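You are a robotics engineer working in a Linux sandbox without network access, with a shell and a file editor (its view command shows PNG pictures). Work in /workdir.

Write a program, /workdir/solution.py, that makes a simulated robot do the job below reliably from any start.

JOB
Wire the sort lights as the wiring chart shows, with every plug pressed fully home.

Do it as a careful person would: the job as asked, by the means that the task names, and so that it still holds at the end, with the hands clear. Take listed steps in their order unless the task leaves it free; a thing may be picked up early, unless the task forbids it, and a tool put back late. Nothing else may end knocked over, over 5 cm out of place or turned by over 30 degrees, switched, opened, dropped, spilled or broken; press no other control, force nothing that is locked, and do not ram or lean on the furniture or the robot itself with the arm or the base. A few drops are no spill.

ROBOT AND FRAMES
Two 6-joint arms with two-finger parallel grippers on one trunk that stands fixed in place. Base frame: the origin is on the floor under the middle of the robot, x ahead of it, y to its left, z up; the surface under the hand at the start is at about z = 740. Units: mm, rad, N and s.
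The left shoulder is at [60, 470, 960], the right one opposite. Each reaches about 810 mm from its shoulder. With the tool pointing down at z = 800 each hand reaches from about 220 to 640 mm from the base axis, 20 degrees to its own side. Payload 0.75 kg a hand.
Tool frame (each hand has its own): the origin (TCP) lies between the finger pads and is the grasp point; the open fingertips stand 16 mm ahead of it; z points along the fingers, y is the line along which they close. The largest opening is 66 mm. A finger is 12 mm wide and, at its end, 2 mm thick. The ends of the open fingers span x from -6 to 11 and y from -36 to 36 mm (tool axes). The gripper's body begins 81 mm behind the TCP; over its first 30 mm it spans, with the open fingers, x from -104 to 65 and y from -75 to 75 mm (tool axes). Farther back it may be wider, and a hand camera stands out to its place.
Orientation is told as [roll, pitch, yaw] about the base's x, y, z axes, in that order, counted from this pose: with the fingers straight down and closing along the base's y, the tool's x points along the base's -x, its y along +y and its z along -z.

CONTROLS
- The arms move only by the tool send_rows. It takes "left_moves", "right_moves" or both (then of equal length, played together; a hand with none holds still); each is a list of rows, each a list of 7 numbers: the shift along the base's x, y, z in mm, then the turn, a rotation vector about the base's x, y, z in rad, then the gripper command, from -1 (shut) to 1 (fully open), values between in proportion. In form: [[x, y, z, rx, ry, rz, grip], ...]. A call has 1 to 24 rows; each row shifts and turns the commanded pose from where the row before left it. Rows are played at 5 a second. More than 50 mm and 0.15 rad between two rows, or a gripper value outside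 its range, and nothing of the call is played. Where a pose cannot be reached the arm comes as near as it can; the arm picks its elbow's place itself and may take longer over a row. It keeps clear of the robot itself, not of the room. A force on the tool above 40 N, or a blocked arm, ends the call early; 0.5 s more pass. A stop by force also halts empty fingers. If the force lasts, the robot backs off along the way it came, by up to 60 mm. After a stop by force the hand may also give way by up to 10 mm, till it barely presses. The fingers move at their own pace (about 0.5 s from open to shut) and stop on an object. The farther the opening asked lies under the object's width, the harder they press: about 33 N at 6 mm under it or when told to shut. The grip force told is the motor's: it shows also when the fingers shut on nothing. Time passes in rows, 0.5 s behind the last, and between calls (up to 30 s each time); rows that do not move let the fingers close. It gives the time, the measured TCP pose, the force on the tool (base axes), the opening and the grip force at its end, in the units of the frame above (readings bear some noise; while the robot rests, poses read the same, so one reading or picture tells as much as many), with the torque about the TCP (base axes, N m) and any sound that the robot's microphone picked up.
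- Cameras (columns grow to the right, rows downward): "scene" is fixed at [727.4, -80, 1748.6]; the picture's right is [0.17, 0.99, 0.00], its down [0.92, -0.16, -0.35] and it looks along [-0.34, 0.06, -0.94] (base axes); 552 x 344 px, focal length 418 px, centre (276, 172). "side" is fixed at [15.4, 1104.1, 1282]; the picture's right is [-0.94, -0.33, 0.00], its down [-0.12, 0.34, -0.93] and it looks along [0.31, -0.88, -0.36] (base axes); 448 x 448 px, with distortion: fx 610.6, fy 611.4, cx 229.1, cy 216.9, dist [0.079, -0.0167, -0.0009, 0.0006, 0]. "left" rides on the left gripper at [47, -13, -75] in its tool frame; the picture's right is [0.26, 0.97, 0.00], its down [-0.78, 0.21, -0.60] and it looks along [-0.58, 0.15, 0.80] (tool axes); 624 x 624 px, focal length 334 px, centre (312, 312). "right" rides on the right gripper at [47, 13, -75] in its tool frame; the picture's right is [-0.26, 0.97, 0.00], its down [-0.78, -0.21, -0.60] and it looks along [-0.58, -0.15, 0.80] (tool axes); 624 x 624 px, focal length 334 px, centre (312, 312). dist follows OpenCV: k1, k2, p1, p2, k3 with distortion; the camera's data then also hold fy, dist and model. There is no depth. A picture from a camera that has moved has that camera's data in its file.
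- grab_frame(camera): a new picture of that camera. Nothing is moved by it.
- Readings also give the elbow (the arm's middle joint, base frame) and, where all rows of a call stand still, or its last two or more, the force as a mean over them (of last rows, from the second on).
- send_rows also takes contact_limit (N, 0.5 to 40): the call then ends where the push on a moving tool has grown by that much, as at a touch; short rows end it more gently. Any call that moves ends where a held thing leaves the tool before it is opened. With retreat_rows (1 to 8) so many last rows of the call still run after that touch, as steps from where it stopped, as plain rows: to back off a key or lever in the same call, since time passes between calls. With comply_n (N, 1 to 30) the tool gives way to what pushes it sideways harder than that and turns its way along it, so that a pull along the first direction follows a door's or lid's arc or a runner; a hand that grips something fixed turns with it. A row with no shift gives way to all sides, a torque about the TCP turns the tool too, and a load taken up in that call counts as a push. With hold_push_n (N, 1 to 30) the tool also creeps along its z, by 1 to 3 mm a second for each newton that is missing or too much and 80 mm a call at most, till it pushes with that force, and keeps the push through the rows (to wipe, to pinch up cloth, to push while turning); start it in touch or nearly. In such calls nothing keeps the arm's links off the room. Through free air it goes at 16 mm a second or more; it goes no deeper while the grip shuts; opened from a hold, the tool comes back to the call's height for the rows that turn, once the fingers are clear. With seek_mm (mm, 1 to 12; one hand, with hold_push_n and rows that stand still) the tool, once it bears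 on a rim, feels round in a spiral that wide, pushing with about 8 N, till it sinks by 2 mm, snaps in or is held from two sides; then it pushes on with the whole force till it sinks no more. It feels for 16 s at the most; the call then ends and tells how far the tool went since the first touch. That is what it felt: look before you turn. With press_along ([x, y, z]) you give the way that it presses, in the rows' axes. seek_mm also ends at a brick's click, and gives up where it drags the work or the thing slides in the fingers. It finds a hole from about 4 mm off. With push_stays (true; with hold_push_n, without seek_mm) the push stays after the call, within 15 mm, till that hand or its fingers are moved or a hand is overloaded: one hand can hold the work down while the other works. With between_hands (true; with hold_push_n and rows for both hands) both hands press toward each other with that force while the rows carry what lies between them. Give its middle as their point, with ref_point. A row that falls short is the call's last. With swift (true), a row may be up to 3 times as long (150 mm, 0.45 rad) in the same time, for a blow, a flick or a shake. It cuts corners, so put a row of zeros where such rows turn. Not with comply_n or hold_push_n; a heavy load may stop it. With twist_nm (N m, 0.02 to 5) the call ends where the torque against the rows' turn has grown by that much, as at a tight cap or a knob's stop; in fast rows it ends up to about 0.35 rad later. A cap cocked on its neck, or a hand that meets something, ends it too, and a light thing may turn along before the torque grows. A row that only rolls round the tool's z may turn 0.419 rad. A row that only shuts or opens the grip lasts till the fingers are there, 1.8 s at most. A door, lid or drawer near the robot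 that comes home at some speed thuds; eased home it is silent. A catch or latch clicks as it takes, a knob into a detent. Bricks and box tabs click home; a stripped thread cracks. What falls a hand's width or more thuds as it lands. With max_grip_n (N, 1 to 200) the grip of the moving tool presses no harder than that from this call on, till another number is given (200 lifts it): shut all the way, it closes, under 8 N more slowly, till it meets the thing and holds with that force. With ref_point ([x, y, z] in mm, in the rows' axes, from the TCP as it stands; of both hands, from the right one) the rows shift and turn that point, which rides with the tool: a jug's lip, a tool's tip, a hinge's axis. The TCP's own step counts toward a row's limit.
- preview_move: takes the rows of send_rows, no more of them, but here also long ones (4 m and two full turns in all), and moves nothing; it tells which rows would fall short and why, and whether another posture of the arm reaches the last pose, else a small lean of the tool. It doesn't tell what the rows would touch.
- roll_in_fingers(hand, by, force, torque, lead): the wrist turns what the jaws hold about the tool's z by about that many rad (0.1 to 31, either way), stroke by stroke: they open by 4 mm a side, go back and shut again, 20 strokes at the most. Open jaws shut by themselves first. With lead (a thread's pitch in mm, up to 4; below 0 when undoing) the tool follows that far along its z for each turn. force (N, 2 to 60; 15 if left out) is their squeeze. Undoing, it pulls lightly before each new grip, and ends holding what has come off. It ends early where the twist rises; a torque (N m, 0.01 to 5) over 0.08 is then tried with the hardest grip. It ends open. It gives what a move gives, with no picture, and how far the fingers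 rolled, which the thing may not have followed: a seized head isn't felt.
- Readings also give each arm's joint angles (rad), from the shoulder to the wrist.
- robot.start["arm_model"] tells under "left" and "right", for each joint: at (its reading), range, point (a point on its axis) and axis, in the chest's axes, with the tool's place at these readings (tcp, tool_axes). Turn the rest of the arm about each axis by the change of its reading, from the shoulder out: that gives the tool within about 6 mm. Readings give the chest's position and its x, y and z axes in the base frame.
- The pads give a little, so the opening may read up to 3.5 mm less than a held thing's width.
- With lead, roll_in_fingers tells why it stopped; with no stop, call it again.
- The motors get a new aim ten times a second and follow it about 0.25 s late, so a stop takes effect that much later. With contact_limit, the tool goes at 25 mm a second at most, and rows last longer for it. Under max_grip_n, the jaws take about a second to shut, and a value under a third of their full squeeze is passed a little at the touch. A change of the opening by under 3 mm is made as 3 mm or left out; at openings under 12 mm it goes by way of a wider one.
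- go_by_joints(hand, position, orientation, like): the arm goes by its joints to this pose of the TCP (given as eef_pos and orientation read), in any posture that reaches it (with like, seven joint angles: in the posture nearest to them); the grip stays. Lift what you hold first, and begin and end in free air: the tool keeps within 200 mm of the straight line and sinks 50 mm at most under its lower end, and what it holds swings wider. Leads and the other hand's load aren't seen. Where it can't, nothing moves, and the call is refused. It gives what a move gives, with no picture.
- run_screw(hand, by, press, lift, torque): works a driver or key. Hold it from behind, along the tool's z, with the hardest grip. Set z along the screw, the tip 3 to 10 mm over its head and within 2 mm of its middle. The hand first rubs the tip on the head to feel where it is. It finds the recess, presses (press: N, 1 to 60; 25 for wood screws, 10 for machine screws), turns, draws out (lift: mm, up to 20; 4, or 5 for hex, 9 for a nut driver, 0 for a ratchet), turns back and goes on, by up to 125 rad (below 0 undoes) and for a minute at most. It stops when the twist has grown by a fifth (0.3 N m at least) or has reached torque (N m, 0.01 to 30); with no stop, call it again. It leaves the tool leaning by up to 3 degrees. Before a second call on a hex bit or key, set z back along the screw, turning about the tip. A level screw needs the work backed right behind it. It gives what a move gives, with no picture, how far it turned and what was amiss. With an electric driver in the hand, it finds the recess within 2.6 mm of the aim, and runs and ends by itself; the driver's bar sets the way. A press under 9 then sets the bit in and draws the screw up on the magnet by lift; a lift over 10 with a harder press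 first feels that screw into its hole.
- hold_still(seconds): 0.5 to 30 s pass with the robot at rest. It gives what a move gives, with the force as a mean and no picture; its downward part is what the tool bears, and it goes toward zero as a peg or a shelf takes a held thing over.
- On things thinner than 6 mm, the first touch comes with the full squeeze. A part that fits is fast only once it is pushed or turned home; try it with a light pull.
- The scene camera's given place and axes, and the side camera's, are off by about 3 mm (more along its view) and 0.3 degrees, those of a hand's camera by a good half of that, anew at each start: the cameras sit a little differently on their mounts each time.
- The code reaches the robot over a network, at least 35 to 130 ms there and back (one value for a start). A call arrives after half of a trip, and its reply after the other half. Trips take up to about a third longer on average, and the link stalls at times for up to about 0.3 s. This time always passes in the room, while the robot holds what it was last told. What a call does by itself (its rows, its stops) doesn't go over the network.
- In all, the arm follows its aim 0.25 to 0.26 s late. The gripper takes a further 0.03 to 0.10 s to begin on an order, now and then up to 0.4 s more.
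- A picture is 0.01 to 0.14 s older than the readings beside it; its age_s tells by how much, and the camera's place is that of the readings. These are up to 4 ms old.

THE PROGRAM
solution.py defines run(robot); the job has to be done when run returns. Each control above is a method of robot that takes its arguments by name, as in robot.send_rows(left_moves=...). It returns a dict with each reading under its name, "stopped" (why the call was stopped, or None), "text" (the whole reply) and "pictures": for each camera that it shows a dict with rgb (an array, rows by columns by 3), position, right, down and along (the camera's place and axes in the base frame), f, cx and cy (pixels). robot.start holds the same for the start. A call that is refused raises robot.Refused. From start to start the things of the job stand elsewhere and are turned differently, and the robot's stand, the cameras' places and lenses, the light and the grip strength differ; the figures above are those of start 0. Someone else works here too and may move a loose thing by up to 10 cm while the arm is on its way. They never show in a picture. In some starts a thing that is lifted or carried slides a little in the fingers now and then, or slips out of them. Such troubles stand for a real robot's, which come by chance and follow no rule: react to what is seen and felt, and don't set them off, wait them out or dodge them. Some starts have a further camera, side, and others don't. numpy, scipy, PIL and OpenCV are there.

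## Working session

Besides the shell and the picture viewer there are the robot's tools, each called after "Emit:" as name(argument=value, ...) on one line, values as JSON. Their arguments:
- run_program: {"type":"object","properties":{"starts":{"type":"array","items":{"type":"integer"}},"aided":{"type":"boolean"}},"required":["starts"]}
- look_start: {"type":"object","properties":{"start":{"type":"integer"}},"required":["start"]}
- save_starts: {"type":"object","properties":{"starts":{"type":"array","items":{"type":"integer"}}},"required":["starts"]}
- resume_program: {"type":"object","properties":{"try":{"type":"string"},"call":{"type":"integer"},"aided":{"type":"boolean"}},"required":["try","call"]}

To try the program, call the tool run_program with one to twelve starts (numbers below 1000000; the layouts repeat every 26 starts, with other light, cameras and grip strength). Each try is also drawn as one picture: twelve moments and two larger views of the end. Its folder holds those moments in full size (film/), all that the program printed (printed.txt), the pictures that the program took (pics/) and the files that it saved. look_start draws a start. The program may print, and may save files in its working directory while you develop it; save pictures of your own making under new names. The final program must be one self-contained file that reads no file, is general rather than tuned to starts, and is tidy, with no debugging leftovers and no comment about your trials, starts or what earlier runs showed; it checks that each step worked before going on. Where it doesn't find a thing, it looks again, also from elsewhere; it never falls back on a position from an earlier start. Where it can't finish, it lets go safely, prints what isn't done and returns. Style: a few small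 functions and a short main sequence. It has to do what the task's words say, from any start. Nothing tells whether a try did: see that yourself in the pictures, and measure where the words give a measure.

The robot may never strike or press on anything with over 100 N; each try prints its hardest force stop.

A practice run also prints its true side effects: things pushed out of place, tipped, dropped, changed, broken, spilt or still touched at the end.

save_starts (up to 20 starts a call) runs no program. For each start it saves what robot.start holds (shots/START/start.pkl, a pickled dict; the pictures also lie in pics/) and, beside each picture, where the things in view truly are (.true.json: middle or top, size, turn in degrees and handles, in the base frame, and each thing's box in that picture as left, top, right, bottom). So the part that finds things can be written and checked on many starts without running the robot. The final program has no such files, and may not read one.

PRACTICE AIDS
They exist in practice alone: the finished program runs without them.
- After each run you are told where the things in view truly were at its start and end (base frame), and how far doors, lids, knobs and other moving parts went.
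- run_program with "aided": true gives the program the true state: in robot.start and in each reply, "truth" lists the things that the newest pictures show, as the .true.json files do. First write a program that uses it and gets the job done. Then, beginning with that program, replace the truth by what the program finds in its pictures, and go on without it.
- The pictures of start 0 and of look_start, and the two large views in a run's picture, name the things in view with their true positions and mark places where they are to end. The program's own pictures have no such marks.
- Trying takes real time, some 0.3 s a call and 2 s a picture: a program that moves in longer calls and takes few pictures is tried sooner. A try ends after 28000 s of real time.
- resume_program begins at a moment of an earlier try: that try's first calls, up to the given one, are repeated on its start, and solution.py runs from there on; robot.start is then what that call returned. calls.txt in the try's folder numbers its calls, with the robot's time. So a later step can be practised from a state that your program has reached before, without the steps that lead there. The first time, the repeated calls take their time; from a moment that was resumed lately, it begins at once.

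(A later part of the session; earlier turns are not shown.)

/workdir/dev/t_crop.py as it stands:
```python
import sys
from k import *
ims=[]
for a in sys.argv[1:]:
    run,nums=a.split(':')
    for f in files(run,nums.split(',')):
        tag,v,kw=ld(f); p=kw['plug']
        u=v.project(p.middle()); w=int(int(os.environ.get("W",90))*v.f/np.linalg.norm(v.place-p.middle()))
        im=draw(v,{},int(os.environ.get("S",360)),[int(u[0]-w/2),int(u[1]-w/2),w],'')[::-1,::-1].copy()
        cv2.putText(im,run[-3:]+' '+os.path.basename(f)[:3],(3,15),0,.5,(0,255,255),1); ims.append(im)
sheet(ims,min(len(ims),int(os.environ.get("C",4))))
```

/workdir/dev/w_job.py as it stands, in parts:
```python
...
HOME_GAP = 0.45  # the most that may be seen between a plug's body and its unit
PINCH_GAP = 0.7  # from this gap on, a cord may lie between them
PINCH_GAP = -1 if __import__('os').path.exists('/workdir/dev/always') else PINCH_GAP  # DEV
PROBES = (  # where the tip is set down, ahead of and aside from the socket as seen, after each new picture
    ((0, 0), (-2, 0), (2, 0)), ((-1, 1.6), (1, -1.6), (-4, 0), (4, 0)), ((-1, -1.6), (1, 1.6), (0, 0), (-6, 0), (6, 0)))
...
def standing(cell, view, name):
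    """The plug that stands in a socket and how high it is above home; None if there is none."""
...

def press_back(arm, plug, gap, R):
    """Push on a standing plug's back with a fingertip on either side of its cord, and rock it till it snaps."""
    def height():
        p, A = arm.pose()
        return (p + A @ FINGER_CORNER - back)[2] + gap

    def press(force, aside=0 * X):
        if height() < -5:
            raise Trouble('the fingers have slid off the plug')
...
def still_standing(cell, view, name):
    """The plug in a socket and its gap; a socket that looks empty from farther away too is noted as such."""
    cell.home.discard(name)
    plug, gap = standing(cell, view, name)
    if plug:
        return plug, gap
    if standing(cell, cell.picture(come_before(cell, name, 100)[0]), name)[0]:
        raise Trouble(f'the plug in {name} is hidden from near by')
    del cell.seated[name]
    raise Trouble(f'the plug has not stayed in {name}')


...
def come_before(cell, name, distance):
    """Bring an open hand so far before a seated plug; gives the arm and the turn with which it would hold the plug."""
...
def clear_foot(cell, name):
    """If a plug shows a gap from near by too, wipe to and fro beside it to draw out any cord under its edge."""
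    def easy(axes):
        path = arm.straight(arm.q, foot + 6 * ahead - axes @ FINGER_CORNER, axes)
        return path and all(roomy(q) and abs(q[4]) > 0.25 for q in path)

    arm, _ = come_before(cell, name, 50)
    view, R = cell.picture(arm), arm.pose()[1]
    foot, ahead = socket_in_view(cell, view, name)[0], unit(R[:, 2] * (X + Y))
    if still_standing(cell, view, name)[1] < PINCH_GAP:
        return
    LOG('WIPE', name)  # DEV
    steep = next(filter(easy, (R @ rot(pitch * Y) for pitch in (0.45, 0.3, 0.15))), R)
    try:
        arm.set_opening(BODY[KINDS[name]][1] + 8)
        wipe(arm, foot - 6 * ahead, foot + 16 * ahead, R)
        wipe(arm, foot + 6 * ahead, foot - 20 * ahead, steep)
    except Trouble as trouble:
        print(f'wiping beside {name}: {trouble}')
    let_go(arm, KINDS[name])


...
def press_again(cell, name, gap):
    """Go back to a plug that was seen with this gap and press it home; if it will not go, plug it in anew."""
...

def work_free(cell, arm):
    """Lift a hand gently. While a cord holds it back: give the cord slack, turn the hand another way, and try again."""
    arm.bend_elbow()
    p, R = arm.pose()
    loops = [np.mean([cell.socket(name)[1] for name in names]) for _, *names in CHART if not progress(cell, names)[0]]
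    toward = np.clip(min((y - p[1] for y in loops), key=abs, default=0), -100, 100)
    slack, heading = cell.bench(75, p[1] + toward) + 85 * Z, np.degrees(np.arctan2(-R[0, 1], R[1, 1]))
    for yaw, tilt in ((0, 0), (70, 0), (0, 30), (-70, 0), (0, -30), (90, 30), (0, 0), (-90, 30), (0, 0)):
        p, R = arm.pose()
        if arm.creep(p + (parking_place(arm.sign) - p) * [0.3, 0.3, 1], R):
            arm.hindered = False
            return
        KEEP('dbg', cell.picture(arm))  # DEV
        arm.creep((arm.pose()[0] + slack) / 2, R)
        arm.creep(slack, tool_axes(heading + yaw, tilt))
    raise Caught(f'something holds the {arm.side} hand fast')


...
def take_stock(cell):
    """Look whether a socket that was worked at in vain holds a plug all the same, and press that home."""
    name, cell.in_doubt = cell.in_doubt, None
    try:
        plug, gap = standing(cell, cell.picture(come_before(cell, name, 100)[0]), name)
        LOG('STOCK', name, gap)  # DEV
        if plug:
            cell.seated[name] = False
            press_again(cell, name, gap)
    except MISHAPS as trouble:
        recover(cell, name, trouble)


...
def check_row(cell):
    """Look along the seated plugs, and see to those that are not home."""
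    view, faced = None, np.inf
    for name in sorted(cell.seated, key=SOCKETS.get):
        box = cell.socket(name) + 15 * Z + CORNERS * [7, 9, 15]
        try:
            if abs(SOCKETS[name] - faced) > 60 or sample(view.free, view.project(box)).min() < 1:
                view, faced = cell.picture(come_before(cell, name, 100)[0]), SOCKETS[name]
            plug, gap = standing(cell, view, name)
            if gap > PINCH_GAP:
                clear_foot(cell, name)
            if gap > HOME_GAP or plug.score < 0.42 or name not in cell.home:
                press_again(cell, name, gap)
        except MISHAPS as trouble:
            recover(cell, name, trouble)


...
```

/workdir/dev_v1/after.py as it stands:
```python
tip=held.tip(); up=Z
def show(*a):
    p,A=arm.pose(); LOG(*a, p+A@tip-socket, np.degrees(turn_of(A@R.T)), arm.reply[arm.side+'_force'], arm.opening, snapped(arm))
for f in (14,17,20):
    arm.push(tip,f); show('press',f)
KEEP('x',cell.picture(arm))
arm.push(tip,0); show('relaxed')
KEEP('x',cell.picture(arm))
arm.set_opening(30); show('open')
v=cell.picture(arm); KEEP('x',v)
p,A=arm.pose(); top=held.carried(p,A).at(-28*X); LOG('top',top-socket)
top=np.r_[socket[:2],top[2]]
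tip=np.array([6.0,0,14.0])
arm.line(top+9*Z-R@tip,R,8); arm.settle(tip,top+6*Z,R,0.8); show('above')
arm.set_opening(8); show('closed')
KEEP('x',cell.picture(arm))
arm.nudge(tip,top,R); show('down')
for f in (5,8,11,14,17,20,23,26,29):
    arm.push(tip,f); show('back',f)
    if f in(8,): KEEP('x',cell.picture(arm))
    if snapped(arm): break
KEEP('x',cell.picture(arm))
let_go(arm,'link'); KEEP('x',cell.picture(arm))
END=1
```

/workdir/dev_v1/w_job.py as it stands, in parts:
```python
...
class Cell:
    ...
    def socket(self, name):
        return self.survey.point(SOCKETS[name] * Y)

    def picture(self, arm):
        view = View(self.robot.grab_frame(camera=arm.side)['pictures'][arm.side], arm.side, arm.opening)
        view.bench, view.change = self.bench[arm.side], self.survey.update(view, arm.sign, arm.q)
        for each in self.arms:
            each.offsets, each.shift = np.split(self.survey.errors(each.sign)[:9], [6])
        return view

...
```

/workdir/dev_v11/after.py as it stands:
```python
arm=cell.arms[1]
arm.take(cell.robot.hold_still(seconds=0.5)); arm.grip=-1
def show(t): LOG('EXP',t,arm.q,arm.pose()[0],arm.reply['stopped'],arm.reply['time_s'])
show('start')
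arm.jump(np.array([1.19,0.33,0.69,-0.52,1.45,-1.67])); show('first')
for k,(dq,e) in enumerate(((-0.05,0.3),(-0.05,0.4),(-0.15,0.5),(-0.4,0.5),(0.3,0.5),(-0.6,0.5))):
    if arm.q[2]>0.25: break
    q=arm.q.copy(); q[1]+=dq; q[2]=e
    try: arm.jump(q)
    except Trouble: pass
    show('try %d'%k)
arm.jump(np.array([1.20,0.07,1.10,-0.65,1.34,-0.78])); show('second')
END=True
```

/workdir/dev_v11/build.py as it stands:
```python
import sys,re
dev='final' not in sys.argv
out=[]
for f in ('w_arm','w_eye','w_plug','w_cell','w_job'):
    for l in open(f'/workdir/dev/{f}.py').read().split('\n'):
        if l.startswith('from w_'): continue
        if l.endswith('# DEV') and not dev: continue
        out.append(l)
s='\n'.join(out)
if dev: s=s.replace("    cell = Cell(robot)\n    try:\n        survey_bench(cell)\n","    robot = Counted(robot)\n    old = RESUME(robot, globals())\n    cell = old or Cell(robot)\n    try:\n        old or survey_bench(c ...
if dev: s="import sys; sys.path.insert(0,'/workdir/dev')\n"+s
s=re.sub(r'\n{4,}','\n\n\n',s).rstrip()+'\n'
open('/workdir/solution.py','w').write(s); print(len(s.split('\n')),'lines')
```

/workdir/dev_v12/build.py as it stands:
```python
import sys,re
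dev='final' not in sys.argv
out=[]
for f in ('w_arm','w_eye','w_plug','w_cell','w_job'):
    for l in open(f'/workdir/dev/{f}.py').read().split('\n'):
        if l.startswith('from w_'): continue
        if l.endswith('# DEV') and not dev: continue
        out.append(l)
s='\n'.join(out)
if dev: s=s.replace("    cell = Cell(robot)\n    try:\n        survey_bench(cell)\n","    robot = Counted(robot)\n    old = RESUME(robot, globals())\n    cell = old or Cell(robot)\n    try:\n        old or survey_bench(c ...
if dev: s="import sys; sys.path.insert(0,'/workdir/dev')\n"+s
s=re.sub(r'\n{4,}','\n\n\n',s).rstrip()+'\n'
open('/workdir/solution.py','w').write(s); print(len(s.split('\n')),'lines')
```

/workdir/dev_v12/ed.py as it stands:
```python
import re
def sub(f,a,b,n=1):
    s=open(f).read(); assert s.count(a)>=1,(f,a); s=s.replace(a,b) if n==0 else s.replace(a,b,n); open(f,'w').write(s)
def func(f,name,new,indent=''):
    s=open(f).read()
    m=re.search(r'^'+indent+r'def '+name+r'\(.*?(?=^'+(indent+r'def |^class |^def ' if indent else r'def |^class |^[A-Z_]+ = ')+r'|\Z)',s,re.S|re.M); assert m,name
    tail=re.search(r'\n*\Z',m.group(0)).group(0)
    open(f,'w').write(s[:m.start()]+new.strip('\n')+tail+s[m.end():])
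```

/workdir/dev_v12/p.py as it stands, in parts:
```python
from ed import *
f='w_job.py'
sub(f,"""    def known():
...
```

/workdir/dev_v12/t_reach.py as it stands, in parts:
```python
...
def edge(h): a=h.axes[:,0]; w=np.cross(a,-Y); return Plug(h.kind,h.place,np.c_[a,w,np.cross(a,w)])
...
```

```bash
cd /workdir; ls dev/always dev/after.py 2>&1; for r in 245 253 271 279; do echo "== $r"; awk '/ final /{f=1} f' runs/070_start$r/log.txt | grep "standing CONTROLLER D\|WIPE CONTROLLER D\|standing SCANNER" | cut -c1-110; done; echo; grep -h -B7 "TROUBLE" runs/070_start245/log.txt | grep -v "^jump\|  row\|^socket\|^KEEP" | tail -52 | cut -c1-170
```

```text
ls: cannot access 'dev/after.py': No such file or directory
dev/always
== 245
standing CONTROLLER DATA 0.51 0.98 [0.12 0.60 2.39] [1.07 2.15 2.73]
standing CONTROLLER DATA 0.56 0.92 [0.02 0.01 2.50] [0.4 1.3 5.3]
WIPE CONTROLLER DATA
standing CONTROLLER DATA 0.54 0.89 [-0.08 -0.56 2.20] [-1.30 0.35 4.64]
standing CONTROLLER DATA 0.59 0.79 [0.03 -0.60 2.20] [-1.63 0.49 4.69]
standing CONTROLLER DATA 0.62 1.00 [-0.36 -0.84 2.45] [0.79 -1.13 -1.11]
standing CONTROLLER DATA 0.64 0.95 [0.09 -0.72 2.65] [-0.01 0.16 -0.70]
standing CONTROLLER DATA 0.63 0.96 [-0.24 -0.77 2.32] [-0.30 -0.60 -0.56]
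standing CONTROLLER DC 0.65 1.00 [-0.44 0.71 -0.22] [-0.55 -1.03 -0.04]
standing CONTROLLER DC 0.61 1.00 [-0.31 0.78 -0.26] [-1.66 -0.86 0.00]
WIPE CONTROLLER DC
standing CONTROLLER DC 0.65 1.00 [-0.162 0.086 -0.263] [-1.60 -0.58 0.51]
standing CONTROLLER DC 0.65 1.00 [-0.179 0.076 -0.253] [-1.57 -0.61 0.50]
standing CONTROLLER DC 0.63 1.00 [0.09 0.70 -0.51] [-1.86 0.31 1.18]
standing SCANNER DATA 0.58 1.00 [-0.03 0.26 -1.87] [0.26 -0.00 -0.56]
standing SCANNER DATA 0.50 0.98 [0.31 0.57 -2.16] [1.27 0.86 -0.87]
standing SCANNER DATA 0.54 0.62 [-0.03 0.26 -3.02] [-0.01 -0.00 -0.83]
standing SCANNER DATA 0.53 0.62 [0.18 0.31 -3.06] [0.24 0.48 -0.84]
standing SCANNER DATA 0.52 0.62 [-1.10 0.14 0.82] [0.52 -2.29 -0.34]
standing CONTROLLER DATA 0.68 0.97 [-0.38 -0.20 0.02] [-0.33 -1.12 -0.09]
standing CONTROLLER DATA 0.51 0.95 [0.64 -0.59 -1.37] [-0.76 1.21 -1.02]
WIPE CONTROLLER DATA
standing CONTROLLER DATA 0.61 0.91 [-0.03 -0.97 -1.45] [0.65 -0.61 -0.65]
standing CONTROLLER DATA 0.61 1.00 [-0.06 -0.94 -1.43] [0.69 -0.75 -0.71]
standing CONTROLLER DATA 0.61 0.96 [-0.85 -0.75 -1.10] [0.03 -2.55 0.32]
standing CONTROLLER DC 0.69 1.00 [-0.08 0.66 -0.29] [-1.46 -0.20 0.92]
standing CONTROLLER DC 0.62 1.00 [-0.227 0.078 -0.083] [-2.15 -0.65 1.37]
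WIPE CONTROLLER DC
standing CONTROLLER DC 0.67 1.00 [-0.197 0.189 -0.150] [-1.55 -0.51 1.41]
standing CONTROLLER DC 0.64 1.00 [-0.006 0.104 -0.236] [-1.76 -0.32 1.37]
standing CONTROLLER DC 0.62 1.00 [-0.93 0.48 -0.23] [-1.23 -2.47 -0.06]
standing SCANNER DATA 0.54 0.84 [0.29 0.27 -2.66] [1.01 0.94 -0.77]
standing SCANNER DATA 0.53 0.87 [0.17 0.53 -2.50] [0.70 0.60 -0.55]
standing SCANNER DATA 0.52 0.96 [0.10 0.45 -2.48] [0.51 0.57 0.04]
standing SCANNER DATA 0.51 0.96 [0.09 0.52 -2.55] [1.09 0.74 0.09]
standing SCANNER DATA 0.55 0.85 [-1.16 0.35 -0.02] [2.03 -2.32 -0.03]
== 253
standing CONTROLLER DATA 0.71 1.00 [0.109 0.130 -0.139] [-0.39 0.58 0.72]
standing CONTROLLER DATA 0.58 1.00 [0.22 0.04 -0.88] [-0.77 0.16 1.06]
WIPE CONTROLLER DATA
standing CONTROLLER DATA 0.59 1.00 [0.14 -0.13 -1.20] [-0.71 -0.02 0.99]
standing CONTROLLER DATA 0.60 1.00 [-0.08 -0.13 -0.34] [-0.95 -0.06 0.98]
standing CONTROLLER DATA 0.60 1.00 [0.26 0.18 -1.39] [-0.56 0.46 1.21]
standing CONTROLLER DC 0.65 1.00 [-0.17 0.51 -0.35] [-1.71 -0.43 0.12]
standing CONTROLLER DC 0.64 1.00 [-0.14 0.67 -0.23] [-2.12 -0.36 -0.28]
WIPE CONTROLLER DC
standing CONTROLLER DC 0.57 1.00 [-0.34 0.75 -1.25] [-0.63 -0.85 -2.43]
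standing CONTROLLER DC 0.59 1.00 [-0.16 0.70 -1.56] [-0.51 -0.60 -2.45]
standing CONTROLLER DC 0.56 1.00 [-0.63 1.18 0.58] [-1.58 -1.50 -0.38]
standing SCANNER DATA 0.53 1.00 [0.41 0.14 -1.40] [1.79 1.11 -1.54]
standing SCANNER DATA 0.46 1.00 [-0.13 -1.73 2.52] [-0.66 -0.81 -1.65]
standing SCANNER DATA 0.47 1.00 [0.85 -0.37 -1.78] [2.01 1.97 -1.29]
standing SCANNER DATA 0.45 1.00 [0.92 -0.16 -1.67] [1.95 2.23 -1.35]
standing SCANNER DATA 0.48 1.00 [-1.49 0.14 0.19] [2.01 -3.14 -0.18]
== 271
standing CONTROLLER DATA 0.72 0.98 [0.39 -0.15 -0.28] [-0.65 1.38 1.03]
standing CONTROLLER DATA 0.53 0.89 [0.36 0.57 -1.39] [-2.24 0.44 1.20]
WIPE CONTROLLER DATA
standing CONTROLLER DATA 0.55 0.87 [0.44 -0.52 -1.38] [-2.17 0.36 1.28]
standing CONTROLLER DATA 0.66 0.85 [-0.19 -0.49 -0.09] [-2.36 -0.37 1.17]
standing CONTROLLER DATA 0.61 0.98 [-0.18 -0.36 0.98] [-1.31 -0.61 0.19]
standing CONTROLLER DC 0.52 1.00 [-0.272 -0.164 -0.082] [1.10 -0.71 -0.19]
standing CONTROLLER DC 0.57 1.00 [-0.062 0.263 -0.142] [-3.22 -0.32 -0.40]
WIPE CONTROLLER DC
standing CONTROLLER DC 0.59 1.00 [-0.11 0.50 -1.12] [-3.32 -0.62 -0.24]
standing CONTROLLER DC 0.59 1.00 [0.14 0.42 -1.60] [-0.35 -0.24 0.05]
standing CONTROLLER DC 0.54 1.00 [0.16 0.44 1.54] [2.66 0.64 -0.91]
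standing CONTROLLER DC 0.52 1.00 [-0.34 0.53 0.42] [1.65 -0.86 -0.99]
standing SCANNER DATA 0.46 0.88 [0.39 0.00 -3.17] [-0.43 0.87 -1.48]
standing SCANNER DATA 0.46 0.99 [0.29 0.20 -3.59] [-0.67 0.81 -1.22]
standing SCANNER DATA 0.36 0.74 [0.10 -0.51 2.14] [0.44 -0.02 -1.62]
standing SCANNER DATA 0.37 0.72 [-0.22 -0.66 2.22] [-0.62 -0.89 -1.54]
standing SCANNER DATA 0.51 0.62 [-0.48 0.16 -0.43] [-0.33 -1.15 -0.18]
== 279
standing CONTROLLER DATA 0.71 1.00 [-0.024 -0.096 -0.074] [-0.13 0.14 0.73]
standing CONTROLLER DATA 0.52 1.00 [-0.14 -0.31 -0.61] [-0.43 -0.82 0.58]
WIPE CONTROLLER DATA
standing CONTROLLER DATA 0.56 1.00 [0.05 -0.31 -1.24] [-0.16 -0.40 0.69]
standing CONTROLLER DATA 0.57 1.00 [0.10 -0.30 -1.12] [-0.18 -0.20 0.47]
standing CONTROLLER DATA 0.58 0.97 [0.06 -0.12 -0.67] [-0.94 0.04 0.52]
standing CONTROLLER DC 0.66 1.00 [-0.28 0.93 -0.00] [-1.35 -0.59 0.07]
standing CONTROLLER DC 0.58 1.00 [-0.20 1.16 -0.09] [-1.66 -0.33 -0.07]
WIPE CONTROLLER DC
standing CONTROLLER DC 0.56 1.00 [-0.39 0.74 -0.16] [-1.81 -0.59 -0.82]
standing CONTROLLER DC 0.58 1.00 [-0.28 0.70 -1.04] [-1.81 -0.82 -0.49]
standing CONTROLLER DC 0.54 1.00 [-0.11 0.95 1.45] [-0.46 -0.38 -1.03]
standing CONTROLLER DC 0.57 1.00 [-0.00 0.83 0.31] [-1.27 -0.12 -0.49]
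standing SCANNER DATA 0.57 0.99 [-0.277 0.280 0.276] [0.85 -0.49 -1.31]
standing SCANNER DATA 0.48 1.00 [-0.57 -0.29 0.51] [0.52 -0.98 -1.28]
standing SCANNER DATA 0.50 1.00 [-0.22 -0.26 2.73] [-0.20 -0.79 -0.85]
standing SCANNER DATA 0.50 0.99 [-0.19 0.01 2.53] [0.04 -0.73 -0.85]
standing SCANNER DATA 0.61 1.00 [-1.50 0.36 0.31] [1.73 -3.30 -0.05]

TROUBLE this hand cannot bring the plug to its socket as it holds it
--
  lying 0.60 752 [162.  -6. -12.] 0.47 753 [163. -20.  -9.] 0.60 752 [162.  -6. -12.] 0.51 753 [162.  -7.  -9.] 0.76 750 [162.  -1. 116.] 0.44 750 [162.  -1. 116.] 0.76 7
near 0.76 [312.5 302.8 750.5] [162.1 -0.5 115.9] was [313.4 303.5 748.5] [161.3 2.4 -11.0]
CANT 21 115.93 56
follow left 5 [335.4 308.5 778.6] [0.30 0.63 1.85 0.38 1.25 -0.16] [0.019 -0.017 -0.005 0.002 0.001 -0.038] 787.50
follow left 3 [329.4 306.1 770.9] [0.31 0.64 1.87 0.39 1.22 -0.16] [0.005 -0.027 -0.011 0.005 -0.001 -0.038] 788.60
TROUBLE the arm has not arrived
--
standing C IN 0.55 1.00 [-0.12 -0.46 0.01] [2.12 -0.51 1.33]
CHECK 992 back 1122.50
follow right 2 [472.5 -25.3 850.2] [1.06 0.81 1.33 1.93 -0.89 -1.32] [0.002 0.002 -0.000 0.005 0.005 -0.003] 1124.00
follow right 4 [493.1 -25.5 836.1] [1.02 0.86 1.26 1.92 -0.87 -1.34] [0.001 -0.005 0.008 0.004 0.012 -0.004] 1125.30
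  settle [-2.14 1.47 1.75]
  settle [-0.64 2.33 -0.12]
  settle [0.62 0.67 -0.11]
TROUBLE in press stopped in row 1 (right hand): the held thing left the tool; the commanded pose is now the measured one
--
  settle [0.82 -0.87 2.31]
  settle [0.19 0.56 -0.49]
  back 7 [-0.61 -0.06 -1.05] [-1.8, 1.9, 10.6] 7.40 True
  back 13 [-1.13 -1.03 -1.73] [-0.8, -0.8, 18.0] 7.90 True
  back 18 [-1.07 -1.16 -1.88] [0.3, 1.4, 23.1] 7.90 True
  back 22 [-0.99 -1.28 -2.07] [-4.0, 7.4, 31.8] 8.20 True
  rock [0.0 6.0 0.0] [-1.02 -1.21 -2.10] [-2.3, 4.5, 30.7] 8.20 True
TROUBLE stopped in row 2 (left hand): the held thing left the tool; the commanded pose is now the measured one
--
follow left 4 [494.2 341.3 837.8] [0.46 0.37 2.31 0.65 -0.61 -0.32] [0.005 -0.004 0.001 0.006 0.006 -0.005] 1401.20
  settle [-0.64 -2.13 3.94]
  settle [-0.51 -0.37 -0.56]
  settle [-0.01 -0.04 2.43]
  settle [0.91 -0.17 1.77]
  settle [1.28 -0.30 1.27]
  settle [0.67 -0.15 0.26]
TROUBLE in press stopped in row 1 (left hand): the held thing left the tool; the commanded pose is now the measured one
--
standing B OUT 0.60 1.00 [-0.07 1.10 -1.02] [1.03 -0.10 -0.96]
CHECK 1519 back 1679.00
follow left 2 [472.8 28.8 849.5] [1.07 0.80 1.36 -1.28 0.84 1.90] [0.002 -0.001 0.004 0.005 0.000 -0.004] 1680.50
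follow left 4 [493.4 28.9 835.3] [1.04 0.86 1.29 -1.29 0.82 1.88] [0.000 0.003 -0.004 0.009 -0.000 -0.010] 1682.00
  settle [-0.84 -0.54 1.86]
  settle [0.67 -1.08 1.68]
  settle [0.05 0.35 -0.52]
TROUBLE in press stopped in row 1 (left hand): the held thing left the tool; the commanded pose is now the measured one
--
standing B IN 0.61 1.00 [-0.41 0.38 -0.10] [0.18 -0.90 -0.86]
CHECK 1543 back 1706.30
follow left 2 [473.2 72.3 849.7] [1.03 0.69 1.56 -1.39 0.78 2.02] [-0.001 -0.004 0.008 -0.001 -0.005 -0.002] 1707.80
follow left 4 [493.8 72.4 835.5] [0.99 0.75 1.50 -1.40 0.75 2.01] [0.003 0.000 0.000 0.008 0.004 -0.013] 1709.10
  settle [-0.69 0.42 2.70]
  settle [0.43 0.44 -0.18]
TROUBLE in press stopped in row 1 (left hand): the held thing left the tool; the commanded pose is now the measured one
```

```bash
cd /workdir && python3 - <<'E'
import glob,re,numpy as np
rows=[[] for _ in range(6)]
for f in glob.glob('runs/070*/log.txt'):
    k=0
    for l in open(f):
        if l.startswith('WIPE'): k=0
        m=re.match(r'  wipe \[(.*?)\] \[(.*?)\] ([\d.]+)',l)
        if m: rows[k].append([*map(float,m[1].split()),np.linalg.norm(list(map(float,m[2].split(',')))),float(m[3])]); k+=1
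np.set_printoptions(precision=1,suppress=True)
for r in rows: r=np.array(r); print(len(r),np.percentile(r,5,0),np.median(r,0),np.percentile(r,95,0),r.max(0))
E
grep -A14 "WIPE SCANNER DATA\|WIPE B OUT" runs/070_start245/log.txt | grep -v "  row\|^socket\|^KEEP" | cut -c1-170 | head -44
```

```text
70 [-2.1 -1.8 -1.9  6.3 55.5] [-0.8  0.1  0.6  8.2 55.9] [ 0.2  1.7  2.2 12.  56.2] [ 1.2  2.5  3.8 13.3 56.4]
68 [-0.9 -1.8 -0.5  6.1 55.5] [ 0.2  0.1  0.9  8.  55.9] [ 2.2  2.2  4.7 12.5 56.2] [ 2.9  3.   5.9 16.  56.4]
67 [-3.6 -2.9 -1.1  6.4 55.5] [-1.   0.1  0.2  9.4 55.9] [ 0.7  3.8  3.3 15.4 56.2] [ 1.7  4.2  4.2 18.7 56.4]
66 [-4.1 -2.  -6.   4.2 29.7] [-1.4  0.1 -1.4  9.5 30.2] [ 0.8  1.8  3.1 17.4 47.5] [ 1.3  2.8  4.1 18.5 47.8]
66 [-1.8 -1.5 -0.6  3.  29.7] [-0.1  0.2  0.7  7.1 30.2] [ 1.8  1.8  3.6 14.4 47.5] [ 2.   2.1  5.1 17.3 47.8]
66 [-0.1 -2.1 -1.4  8.1 29.7] [ 1.3  0.1  0.4 10.8 30.2] [ 4.1  3.4  4.3 16.9 47.5] [ 6.1  4.2  5.3 18.1 47.8]
WIPE B OUT
follow left 5 [487.2 28.8 818.2] [1.05 0.88 1.31 -1.33 0.81 1.94] [0.004 -0.003 0.005 -0.006 -0.002 0.003] 1143.70
  wipe [-1.68 -1.57 0.61] [-5.2, 9.0, 3.9] 55.55 [1.05 0.88 1.32 -1.33 0.80 1.94]
follow left 6 [487.2 28.8 798.2] [1.05 0.92 1.30 -1.36 0.80 1.98] [0.003 -0.006 -0.001 -0.008 -0.004 0.008] 1145.40
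  wipe [0.7 -3.4 5.2] [-5.8, 8.1, 7.1] 55.55 [1.05 0.92 1.30 -1.36 0.79 1.99]
follow left 6 [509.2 28.7 798.2] [1.01 0.96 1.23 -1.33 0.78 1.92] [0.006 -0.009 0.005 0.001 -0.001 0.002] 1147.70
  wipe [-3.02 -3.38 3.56] [-10.4, 9.2, 6.9] 55.55 [1.02 0.95 1.23 -1.33 0.78 1.92]
follow left 5 [507.5 28.7 819.7] [0.92 0.94 0.95 -0.54 0.94 1.16] [0.010 0.008 0.015 0.001 0.002 0.012] 1149.20
AGAIN B OUT
jump left [466.4 29.1 851.1] [1.06 0.81 1.23 -0.97 0.93 1.61] [-0.002 0.007 0.000 0.010 -0.000 -0.006] 1152.60
jump left [452.1 28.4 848.5] [1.11 0.77 1.42 -1.31 0.86 1.96] [-0.002 0.004 0.002 0.007 -0.004 0.001] 1153.80
standing B OUT 0.58 1.00 [0.10 0.96 -1.43] [0.28 0.42 -0.50]
--
WIPE SCANNER DATA
follow left 5 [488.1 429.2 819.3] [0.17 0.39 2.43 0.15 -0.69 -0.04] [0.003 -0.009 0.001 0.005 0.014 -0.006] 1415.20
  wipe [-1.41 -0.89 1.05] [-8.6, -0.2, 5.5] 56.17 [0.17 0.38 2.43 0.16 -0.67 -0.05]
follow left 6 [488.1 429.2 799.3] [0.17 0.47 2.42 0.14 -0.75 -0.02] [0.003 -0.008 0.001 0.001 0.001 0.002] 1417.00
  wipe [1.03 -1.45 3.13] [-11.1, 0.7, 9.9] 56.17 [0.17 0.46 2.42 0.14 -0.75 -0.02]
AGAIN SCANNER DATA
jump left [452.8 430.6 848.5] [0.19 0.22 2.56 0.20 -0.65 -0.07] [0.001 -0.012 0.001 0.005 0.006 -0.007] 1421.70
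standing SCANNER DATA 0.54 0.62 [-0.03 0.26 -3.02] [-0.01 -0.00 -0.83]
standing SCANNER DATA 0.53 0.62 [0.18 0.31 -3.06] [0.24 0.48 -0.84]
--
WIPE B OUT
follow left 5 [487.5 28.8 818.0] [1.05 0.88 1.31 -1.33 0.82 1.94] [0.001 0.001 0.001 0.005 -0.001 -0.004] 1665.00
  wipe [-0.83 0.17 -1.51] [-5.2, 9.0, 3.0] 55.86 [1.05 0.89 1.31 -1.32 0.81 1.94]
follow left 5 [487.5 28.8 798.0] [1.05 0.93 1.30 -1.36 0.81 1.98] [0.000 -0.001 -0.001 0.006 -0.001 -0.004] 1666.60
  wipe [-0.44 -0.28 0.25] [-5.2, 8.3, 4.0] 55.86 [1.05 0.93 1.30 -1.35 0.81 1.98]
follow left 6 [509.5 28.9 798.0] [1.01 0.96 1.22 -1.34 0.79 1.92] [0.004 -0.006 0.006 0.011 -0.005 -0.006] 1668.30
  wipe [-3.86 -1.96 0.14] [-7.6, 7.9, 4.2] 55.86 [1.02 0.96 1.23 -1.32 0.79 1.92]
follow left 5 [507.8 28.9 819.6] [0.92 0.94 0.95 -0.55 0.94 1.17] [0.005 0.003 0.007 -0.003 0.005 0.005] 1669.90
  wipe [-3.69 0.82 -4.87] [-10.3, 10.6, -0.6] 30.08 [0.93 0.95 0.96 -0.55 0.95 1.17]
follow left 5 [507.8 28.9 799.6] [0.92 0.98 0.96 -0.56 0.91 1.19] [0.003 -0.002 -0.001 0.000 -0.001 0.005] 1671.90
  wipe [-1.08 -2.32 1.16] [-2.0, 1.1, 2.8] 30.08 [0.92 0.97 0.96 -0.56 0.91 1.20]
follow left 7 [481.8 28.8 799.6] [0.96 0.91 1.09 -0.60 0.87 1.27] [-0.004 -0.001 0.003 -0.006 -0.002 0.009] 1674.40
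  wipe [2.83 2.83 0.18] [9.0, -10.4, -1.6] 30.08 [0.95 0.91 1.09 -0.60 0.87 1.28]
AGAIN B OUT
jump left [452.4 28.4 848.5] [1.11 0.77 1.42 -1.31 0.86 1.96] [-0.002 0.004 -0.003 0.010 0.000 -0.006] 1679.00
--
WIPE SCANNER DATA
follow left 5 [488.3 429.1 819.1] [0.17 0.39 2.43 0.15 -0.69 -0.05] [-0.000 -0.013 -0.002 0.002 0.011 -0.006] 1893.30
  wipe [1.22 -0.06 3.76] [-5.4, 1.2, 6.4] 56.25 [0.17 0.38 2.43 0.15 -0.68 -0.05]
follow left 6 [488.3 429.1 799.1] [0.17 0.47 2.42 0.14 -0.76 -0.03] [-0.004 -0.021 -0.007 0.011 -0.004 -0.008] 1895.00
AGAIN SCANNER DATA
```

```bash
cd /workdir/dev; rm -f a.png; n=$(grep -B1 "standing CONTROLLER DATA" ../runs/070_start245/log.txt | grep KEEP | cut -d' ' -f2 | head -12| paste -sd,); echo $n; grep "standing CONTROLLER DATA" ../runs/070_start245/log.txt | head -3; C=6 S=300 W=80 python3 t_crop.py 070_start245:$n
```

```text
71,72,142,143,144,145,146,147,148,214,215,216
standing CONTROLLER DATA 0.60 0.89 [0.09 0.24 -1.12] [-1.32 0.05 1.11]
standing CONTROLLER DATA 0.66 0.98 [-0.47 0.10 -1.27] [-1.33 -1.45 0.59]
standing CONTROLLER DATA 0.51 0.98 [0.12 0.60 2.39] [1.07 2.15 2.73]
```

View /workdir/dev/a.png

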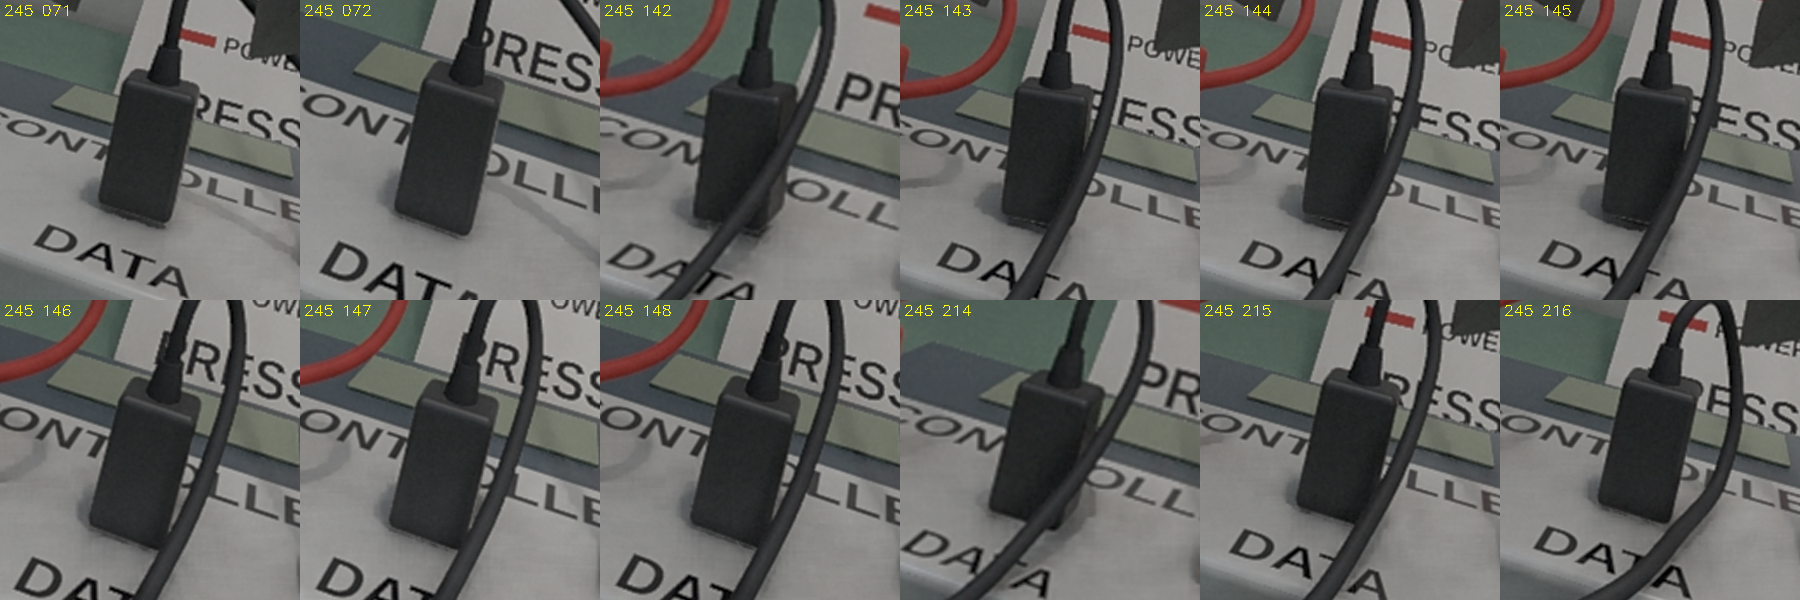

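```bash
cd /workdir/dev && rm -f always after.py && PYTHONPATH=. python3 - <<'E'
from ed import *
sub('w_job.py','''PINCH_GAP = -1 if __import__('os').path.exists('/workdir/dev/always') else PINCH_GAP  # DEV
''','')
sub('w_job.py','"""If a plug shows a gap from near by too, wipe to and fro beside it to draw out any cord under its edge."""','"""Wipe to and fro beside a seated plug, to draw out any cord that lies under its edge."""')
sub('w_job.py','''    if still_standing(cell, view, name)[1] < PINCH_GAP:
        return
''','')
sub('w_job.py','foot + 16 * ahead','foot + 13 * ahead')
sub('w_job.py','''            if gap > PINCH_GAP:
                clear_foot(cell, name)
            if gap > HOME_GAP or plug.score < 0.42 or name not in cell.home:
                press_again(cell, name, gap)
''','''            if gap > HOME_GAP or plug.score < 0.42 or name not in cell.home:
                see_to(cell, name, gap)
''')
sub('w_job.py','''def work_free(cell, arm):''','''def see_to(cell, name, gap):
    """Press a doubtful plug again; while it still shows a gap, clear its foot of cords and press once more."""
    press_again(cell, name, gap)
    for _ in range(2):
        plug, gap = standing_from_afar(cell, name)
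        if plug is None or gap < PINCH_GAP:
            return
        print(f'{name}: the plug still shows a gap of {gap:.1f} mm')
        clear_foot(cell, name)
        press_again(cell, name, gap)


def work_free(cell, arm):''')
sub('w_job.py','''def press_back(arm, plug, gap, R):''','''def standing_from_afar(cell, name):
    """The same, in a new picture from farther before the socket."""
    return standing(cell, cell.picture(come_before(cell, name, 100)[0]), name)


def press_back(arm, plug, gap, R):''')
sub('w_job.py','    if standing(cell, cell.picture(come_before(cell, name, 100)[0]), name)[0]:','    if standing_from_afar(cell, name)[0]:')
sub('w_job.py','        plug, gap = standing(cell, cell.picture(come_before(cell, name, 100)[0]), name)\n','        plug, gap = standing_from_afar(cell, name)\n')
E
cd .. && python3 dev/build.py final && awk 'length>120' solution.py; grep -n "DEV\|LOG\|KEEP\|CHECK\|describe\|open(\|workdir" solution.py; python3 -m pyflakes solution.py 2>&1 | head; python3 -c "import runpy; print('run' in runpy.run_path('solution.py'))"; diff final_054.py.txt solution.py | head -150; cp solution.py final_071.py.txt
```

```text
1876 lines
python3.13: No module named pyflakes
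True
606,608c606,611
< def bench_colour(view):
<     logs = np.log(view.rgb[view.free > 0] + 6)
<     return np.median(logs[(logs[:, 1] - logs[:, 0] > 0.12) & (logs[:, 1] > logs[:, 2] - 0.05)], 0)
---
> def bench_colour(view, row):
>     """The logarithm of the bench's colour, from the strip before the line of sockets."""
>     xs, ys = row - np.arange(60, 210, 4), view.place[1] + np.arange(-280, 280, 4)
>     seen, valid = view.from_above(blur(view.rgb, 1.5), xs, ys, BENCH)
>     logs = np.log(seen[valid] + 6)
>     return np.median(logs[:, 1]) + np.median(logs - logs[:, 1:2], 0)
616c619
<     warm, cold = red - green - 0.23, blue - green - 0.12
---
>     warm, cold = red - green - 0.22, blue - green - 0.12
623c626
<         grey = ramp(warm + 0.6 * cold, -0.2, -0.08) * ramp(warm, 0.25, 0.1) * ramp(cold, 0.32, 0.18)
---
>         grey = ramp(warm + 0.6 * cold, -0.21, -0.09) * ramp(warm, 0.25, 0.1) * ramp(cold, 0.32, 0.18)
872c875,876
<             eye.place, eye.axes, eye.bench = (eye.place - p) @ R, R.T @ eye.axes, bench_colour(eye)
---
>             eye.bench = bench_colour(eye, self.survey.state[0])
>             eye.place, eye.axes = (eye.place - p) @ R, R.T @ eye.axes
1438a1443
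> PINCH_GAP = 0.7  # from this gap on, a cord may lie between them
1529a1535,1539
> def standing_from_afar(cell, name):
>     """The same, in a new picture from farther before the socket."""
>     return standing(cell, cell.picture(come_before(cell, name, 100)[0]), name)
> 
> 
1542,1544c1552,1554
<     arm.line(back + 7 * Z - R @ (FINGER_CORNER + 25 * Z), R, 12)
<     arm.line(back + 7 * Z - R @ FINGER_CORNER, R, 8)
<     arm.settle(FINGER_CORNER, back + 3 * Z, R, 0.9)
---
>     arm.line(back + 9 * Z - R @ (FINGER_CORNER + 25 * Z), R, 12)
>     arm.line(back + 9 * Z - R @ FINGER_CORNER, R, 8)
>     arm.settle(FINGER_CORNER, back + 6 * Z, R, 1.3, 3)
1545a1556
>     arm.settle(FINGER_CORNER, back + 3 * Z, R, 0.9, 4)
1565c1576
<     if standing(cell, cell.picture(come_before(cell, name, 100)[0]), name)[0]:
---
>     if standing_from_afar(cell, name)[0]:
1639a1651,1675
> def wipe(arm, start, end, R):
>     """Set the fingertips down on a unit at one place, and let them glide to another."""
>     for place, step in ((start + 20 * Z, 10), (start, 4), (end, 4)):
>         arm.line(place - R @ FINGER_CORNER, R, step)
> 
> 
> def clear_foot(cell, name):
>     """Wipe to and fro beside a seated plug, to draw out any cord that lies under its edge."""
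>     def easy(axes):
>         path = arm.straight(arm.q, foot + 6 * ahead - axes @ FINGER_CORNER, axes)
>         return path and all(roomy(q) and abs(q[4]) > 0.25 for q in path)
> 
>     arm, _ = come_before(cell, name, 50)
>     view, R = cell.picture(arm), arm.pose()[1]
>     foot, ahead = socket_in_view(cell, view, name)[0], unit(R[:, 2] * (X + Y))
>     steep = next(filter(easy, (R @ rot(pitch * Y) for pitch in (0.45, 0.3, 0.15))), R)
>     try:
>         arm.set_opening(BODY[KINDS[name]][1] + 8)
>         wipe(arm, foot - 6 * ahead, foot + 13 * ahead, R)
>         wipe(arm, foot + 6 * ahead, foot - 20 * ahead, steep)
>     except Trouble as trouble:
>         print(f'wiping beside {name}: {trouble}')
>     let_go(arm, KINDS[name])
> 
> 
1704a1741,1752
> def see_to(cell, name, gap):
>     """Press a doubtful plug again; while it still shows a gap, clear its foot of cords and press once more."""
>     press_again(cell, name, gap)
>     for _ in range(2):
>         plug, gap = standing_from_afar(cell, name)
>         if plug is None or gap < PINCH_GAP:
>             return
>         print(f'{name}: the plug still shows a gap of {gap:.1f} mm')
>         clear_foot(cell, name)
>         press_again(cell, name, gap)
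> 
> 
1740c1788
<         plug, gap = standing(cell, cell.picture(come_before(cell, name, 100)[0]), name)
---
>         plug, gap = standing_from_afar(cell, name)
1790,1792c1838,1840
<             _, gap = standing(cell, view, name)
<             if gap > HOME_GAP or name not in cell.home:
<                 press_again(cell, name, gap)
---
>             plug, gap = standing(cell, view, name)
>             if gap > HOME_GAP or plug.score < 0.42 or name not in cell.home:
>                 see_to(cell, name, gap)
```

```bash
cd /workdir && ls && wc -l solution.py && cmp solution.py final_071.py.txt && echo same
```

```text
dev
dev_v1
dev_v10
dev_v11
dev_v12
dev_v2
dev_v3
dev_v4
dev_v5
dev_v6
dev_v7
dev_v8
dev_v9
final_043.py.txt
final_054.py.txt
final_071.py.txt
pics
runs
shots
solution.py
start0
1875 solution.py
same
```

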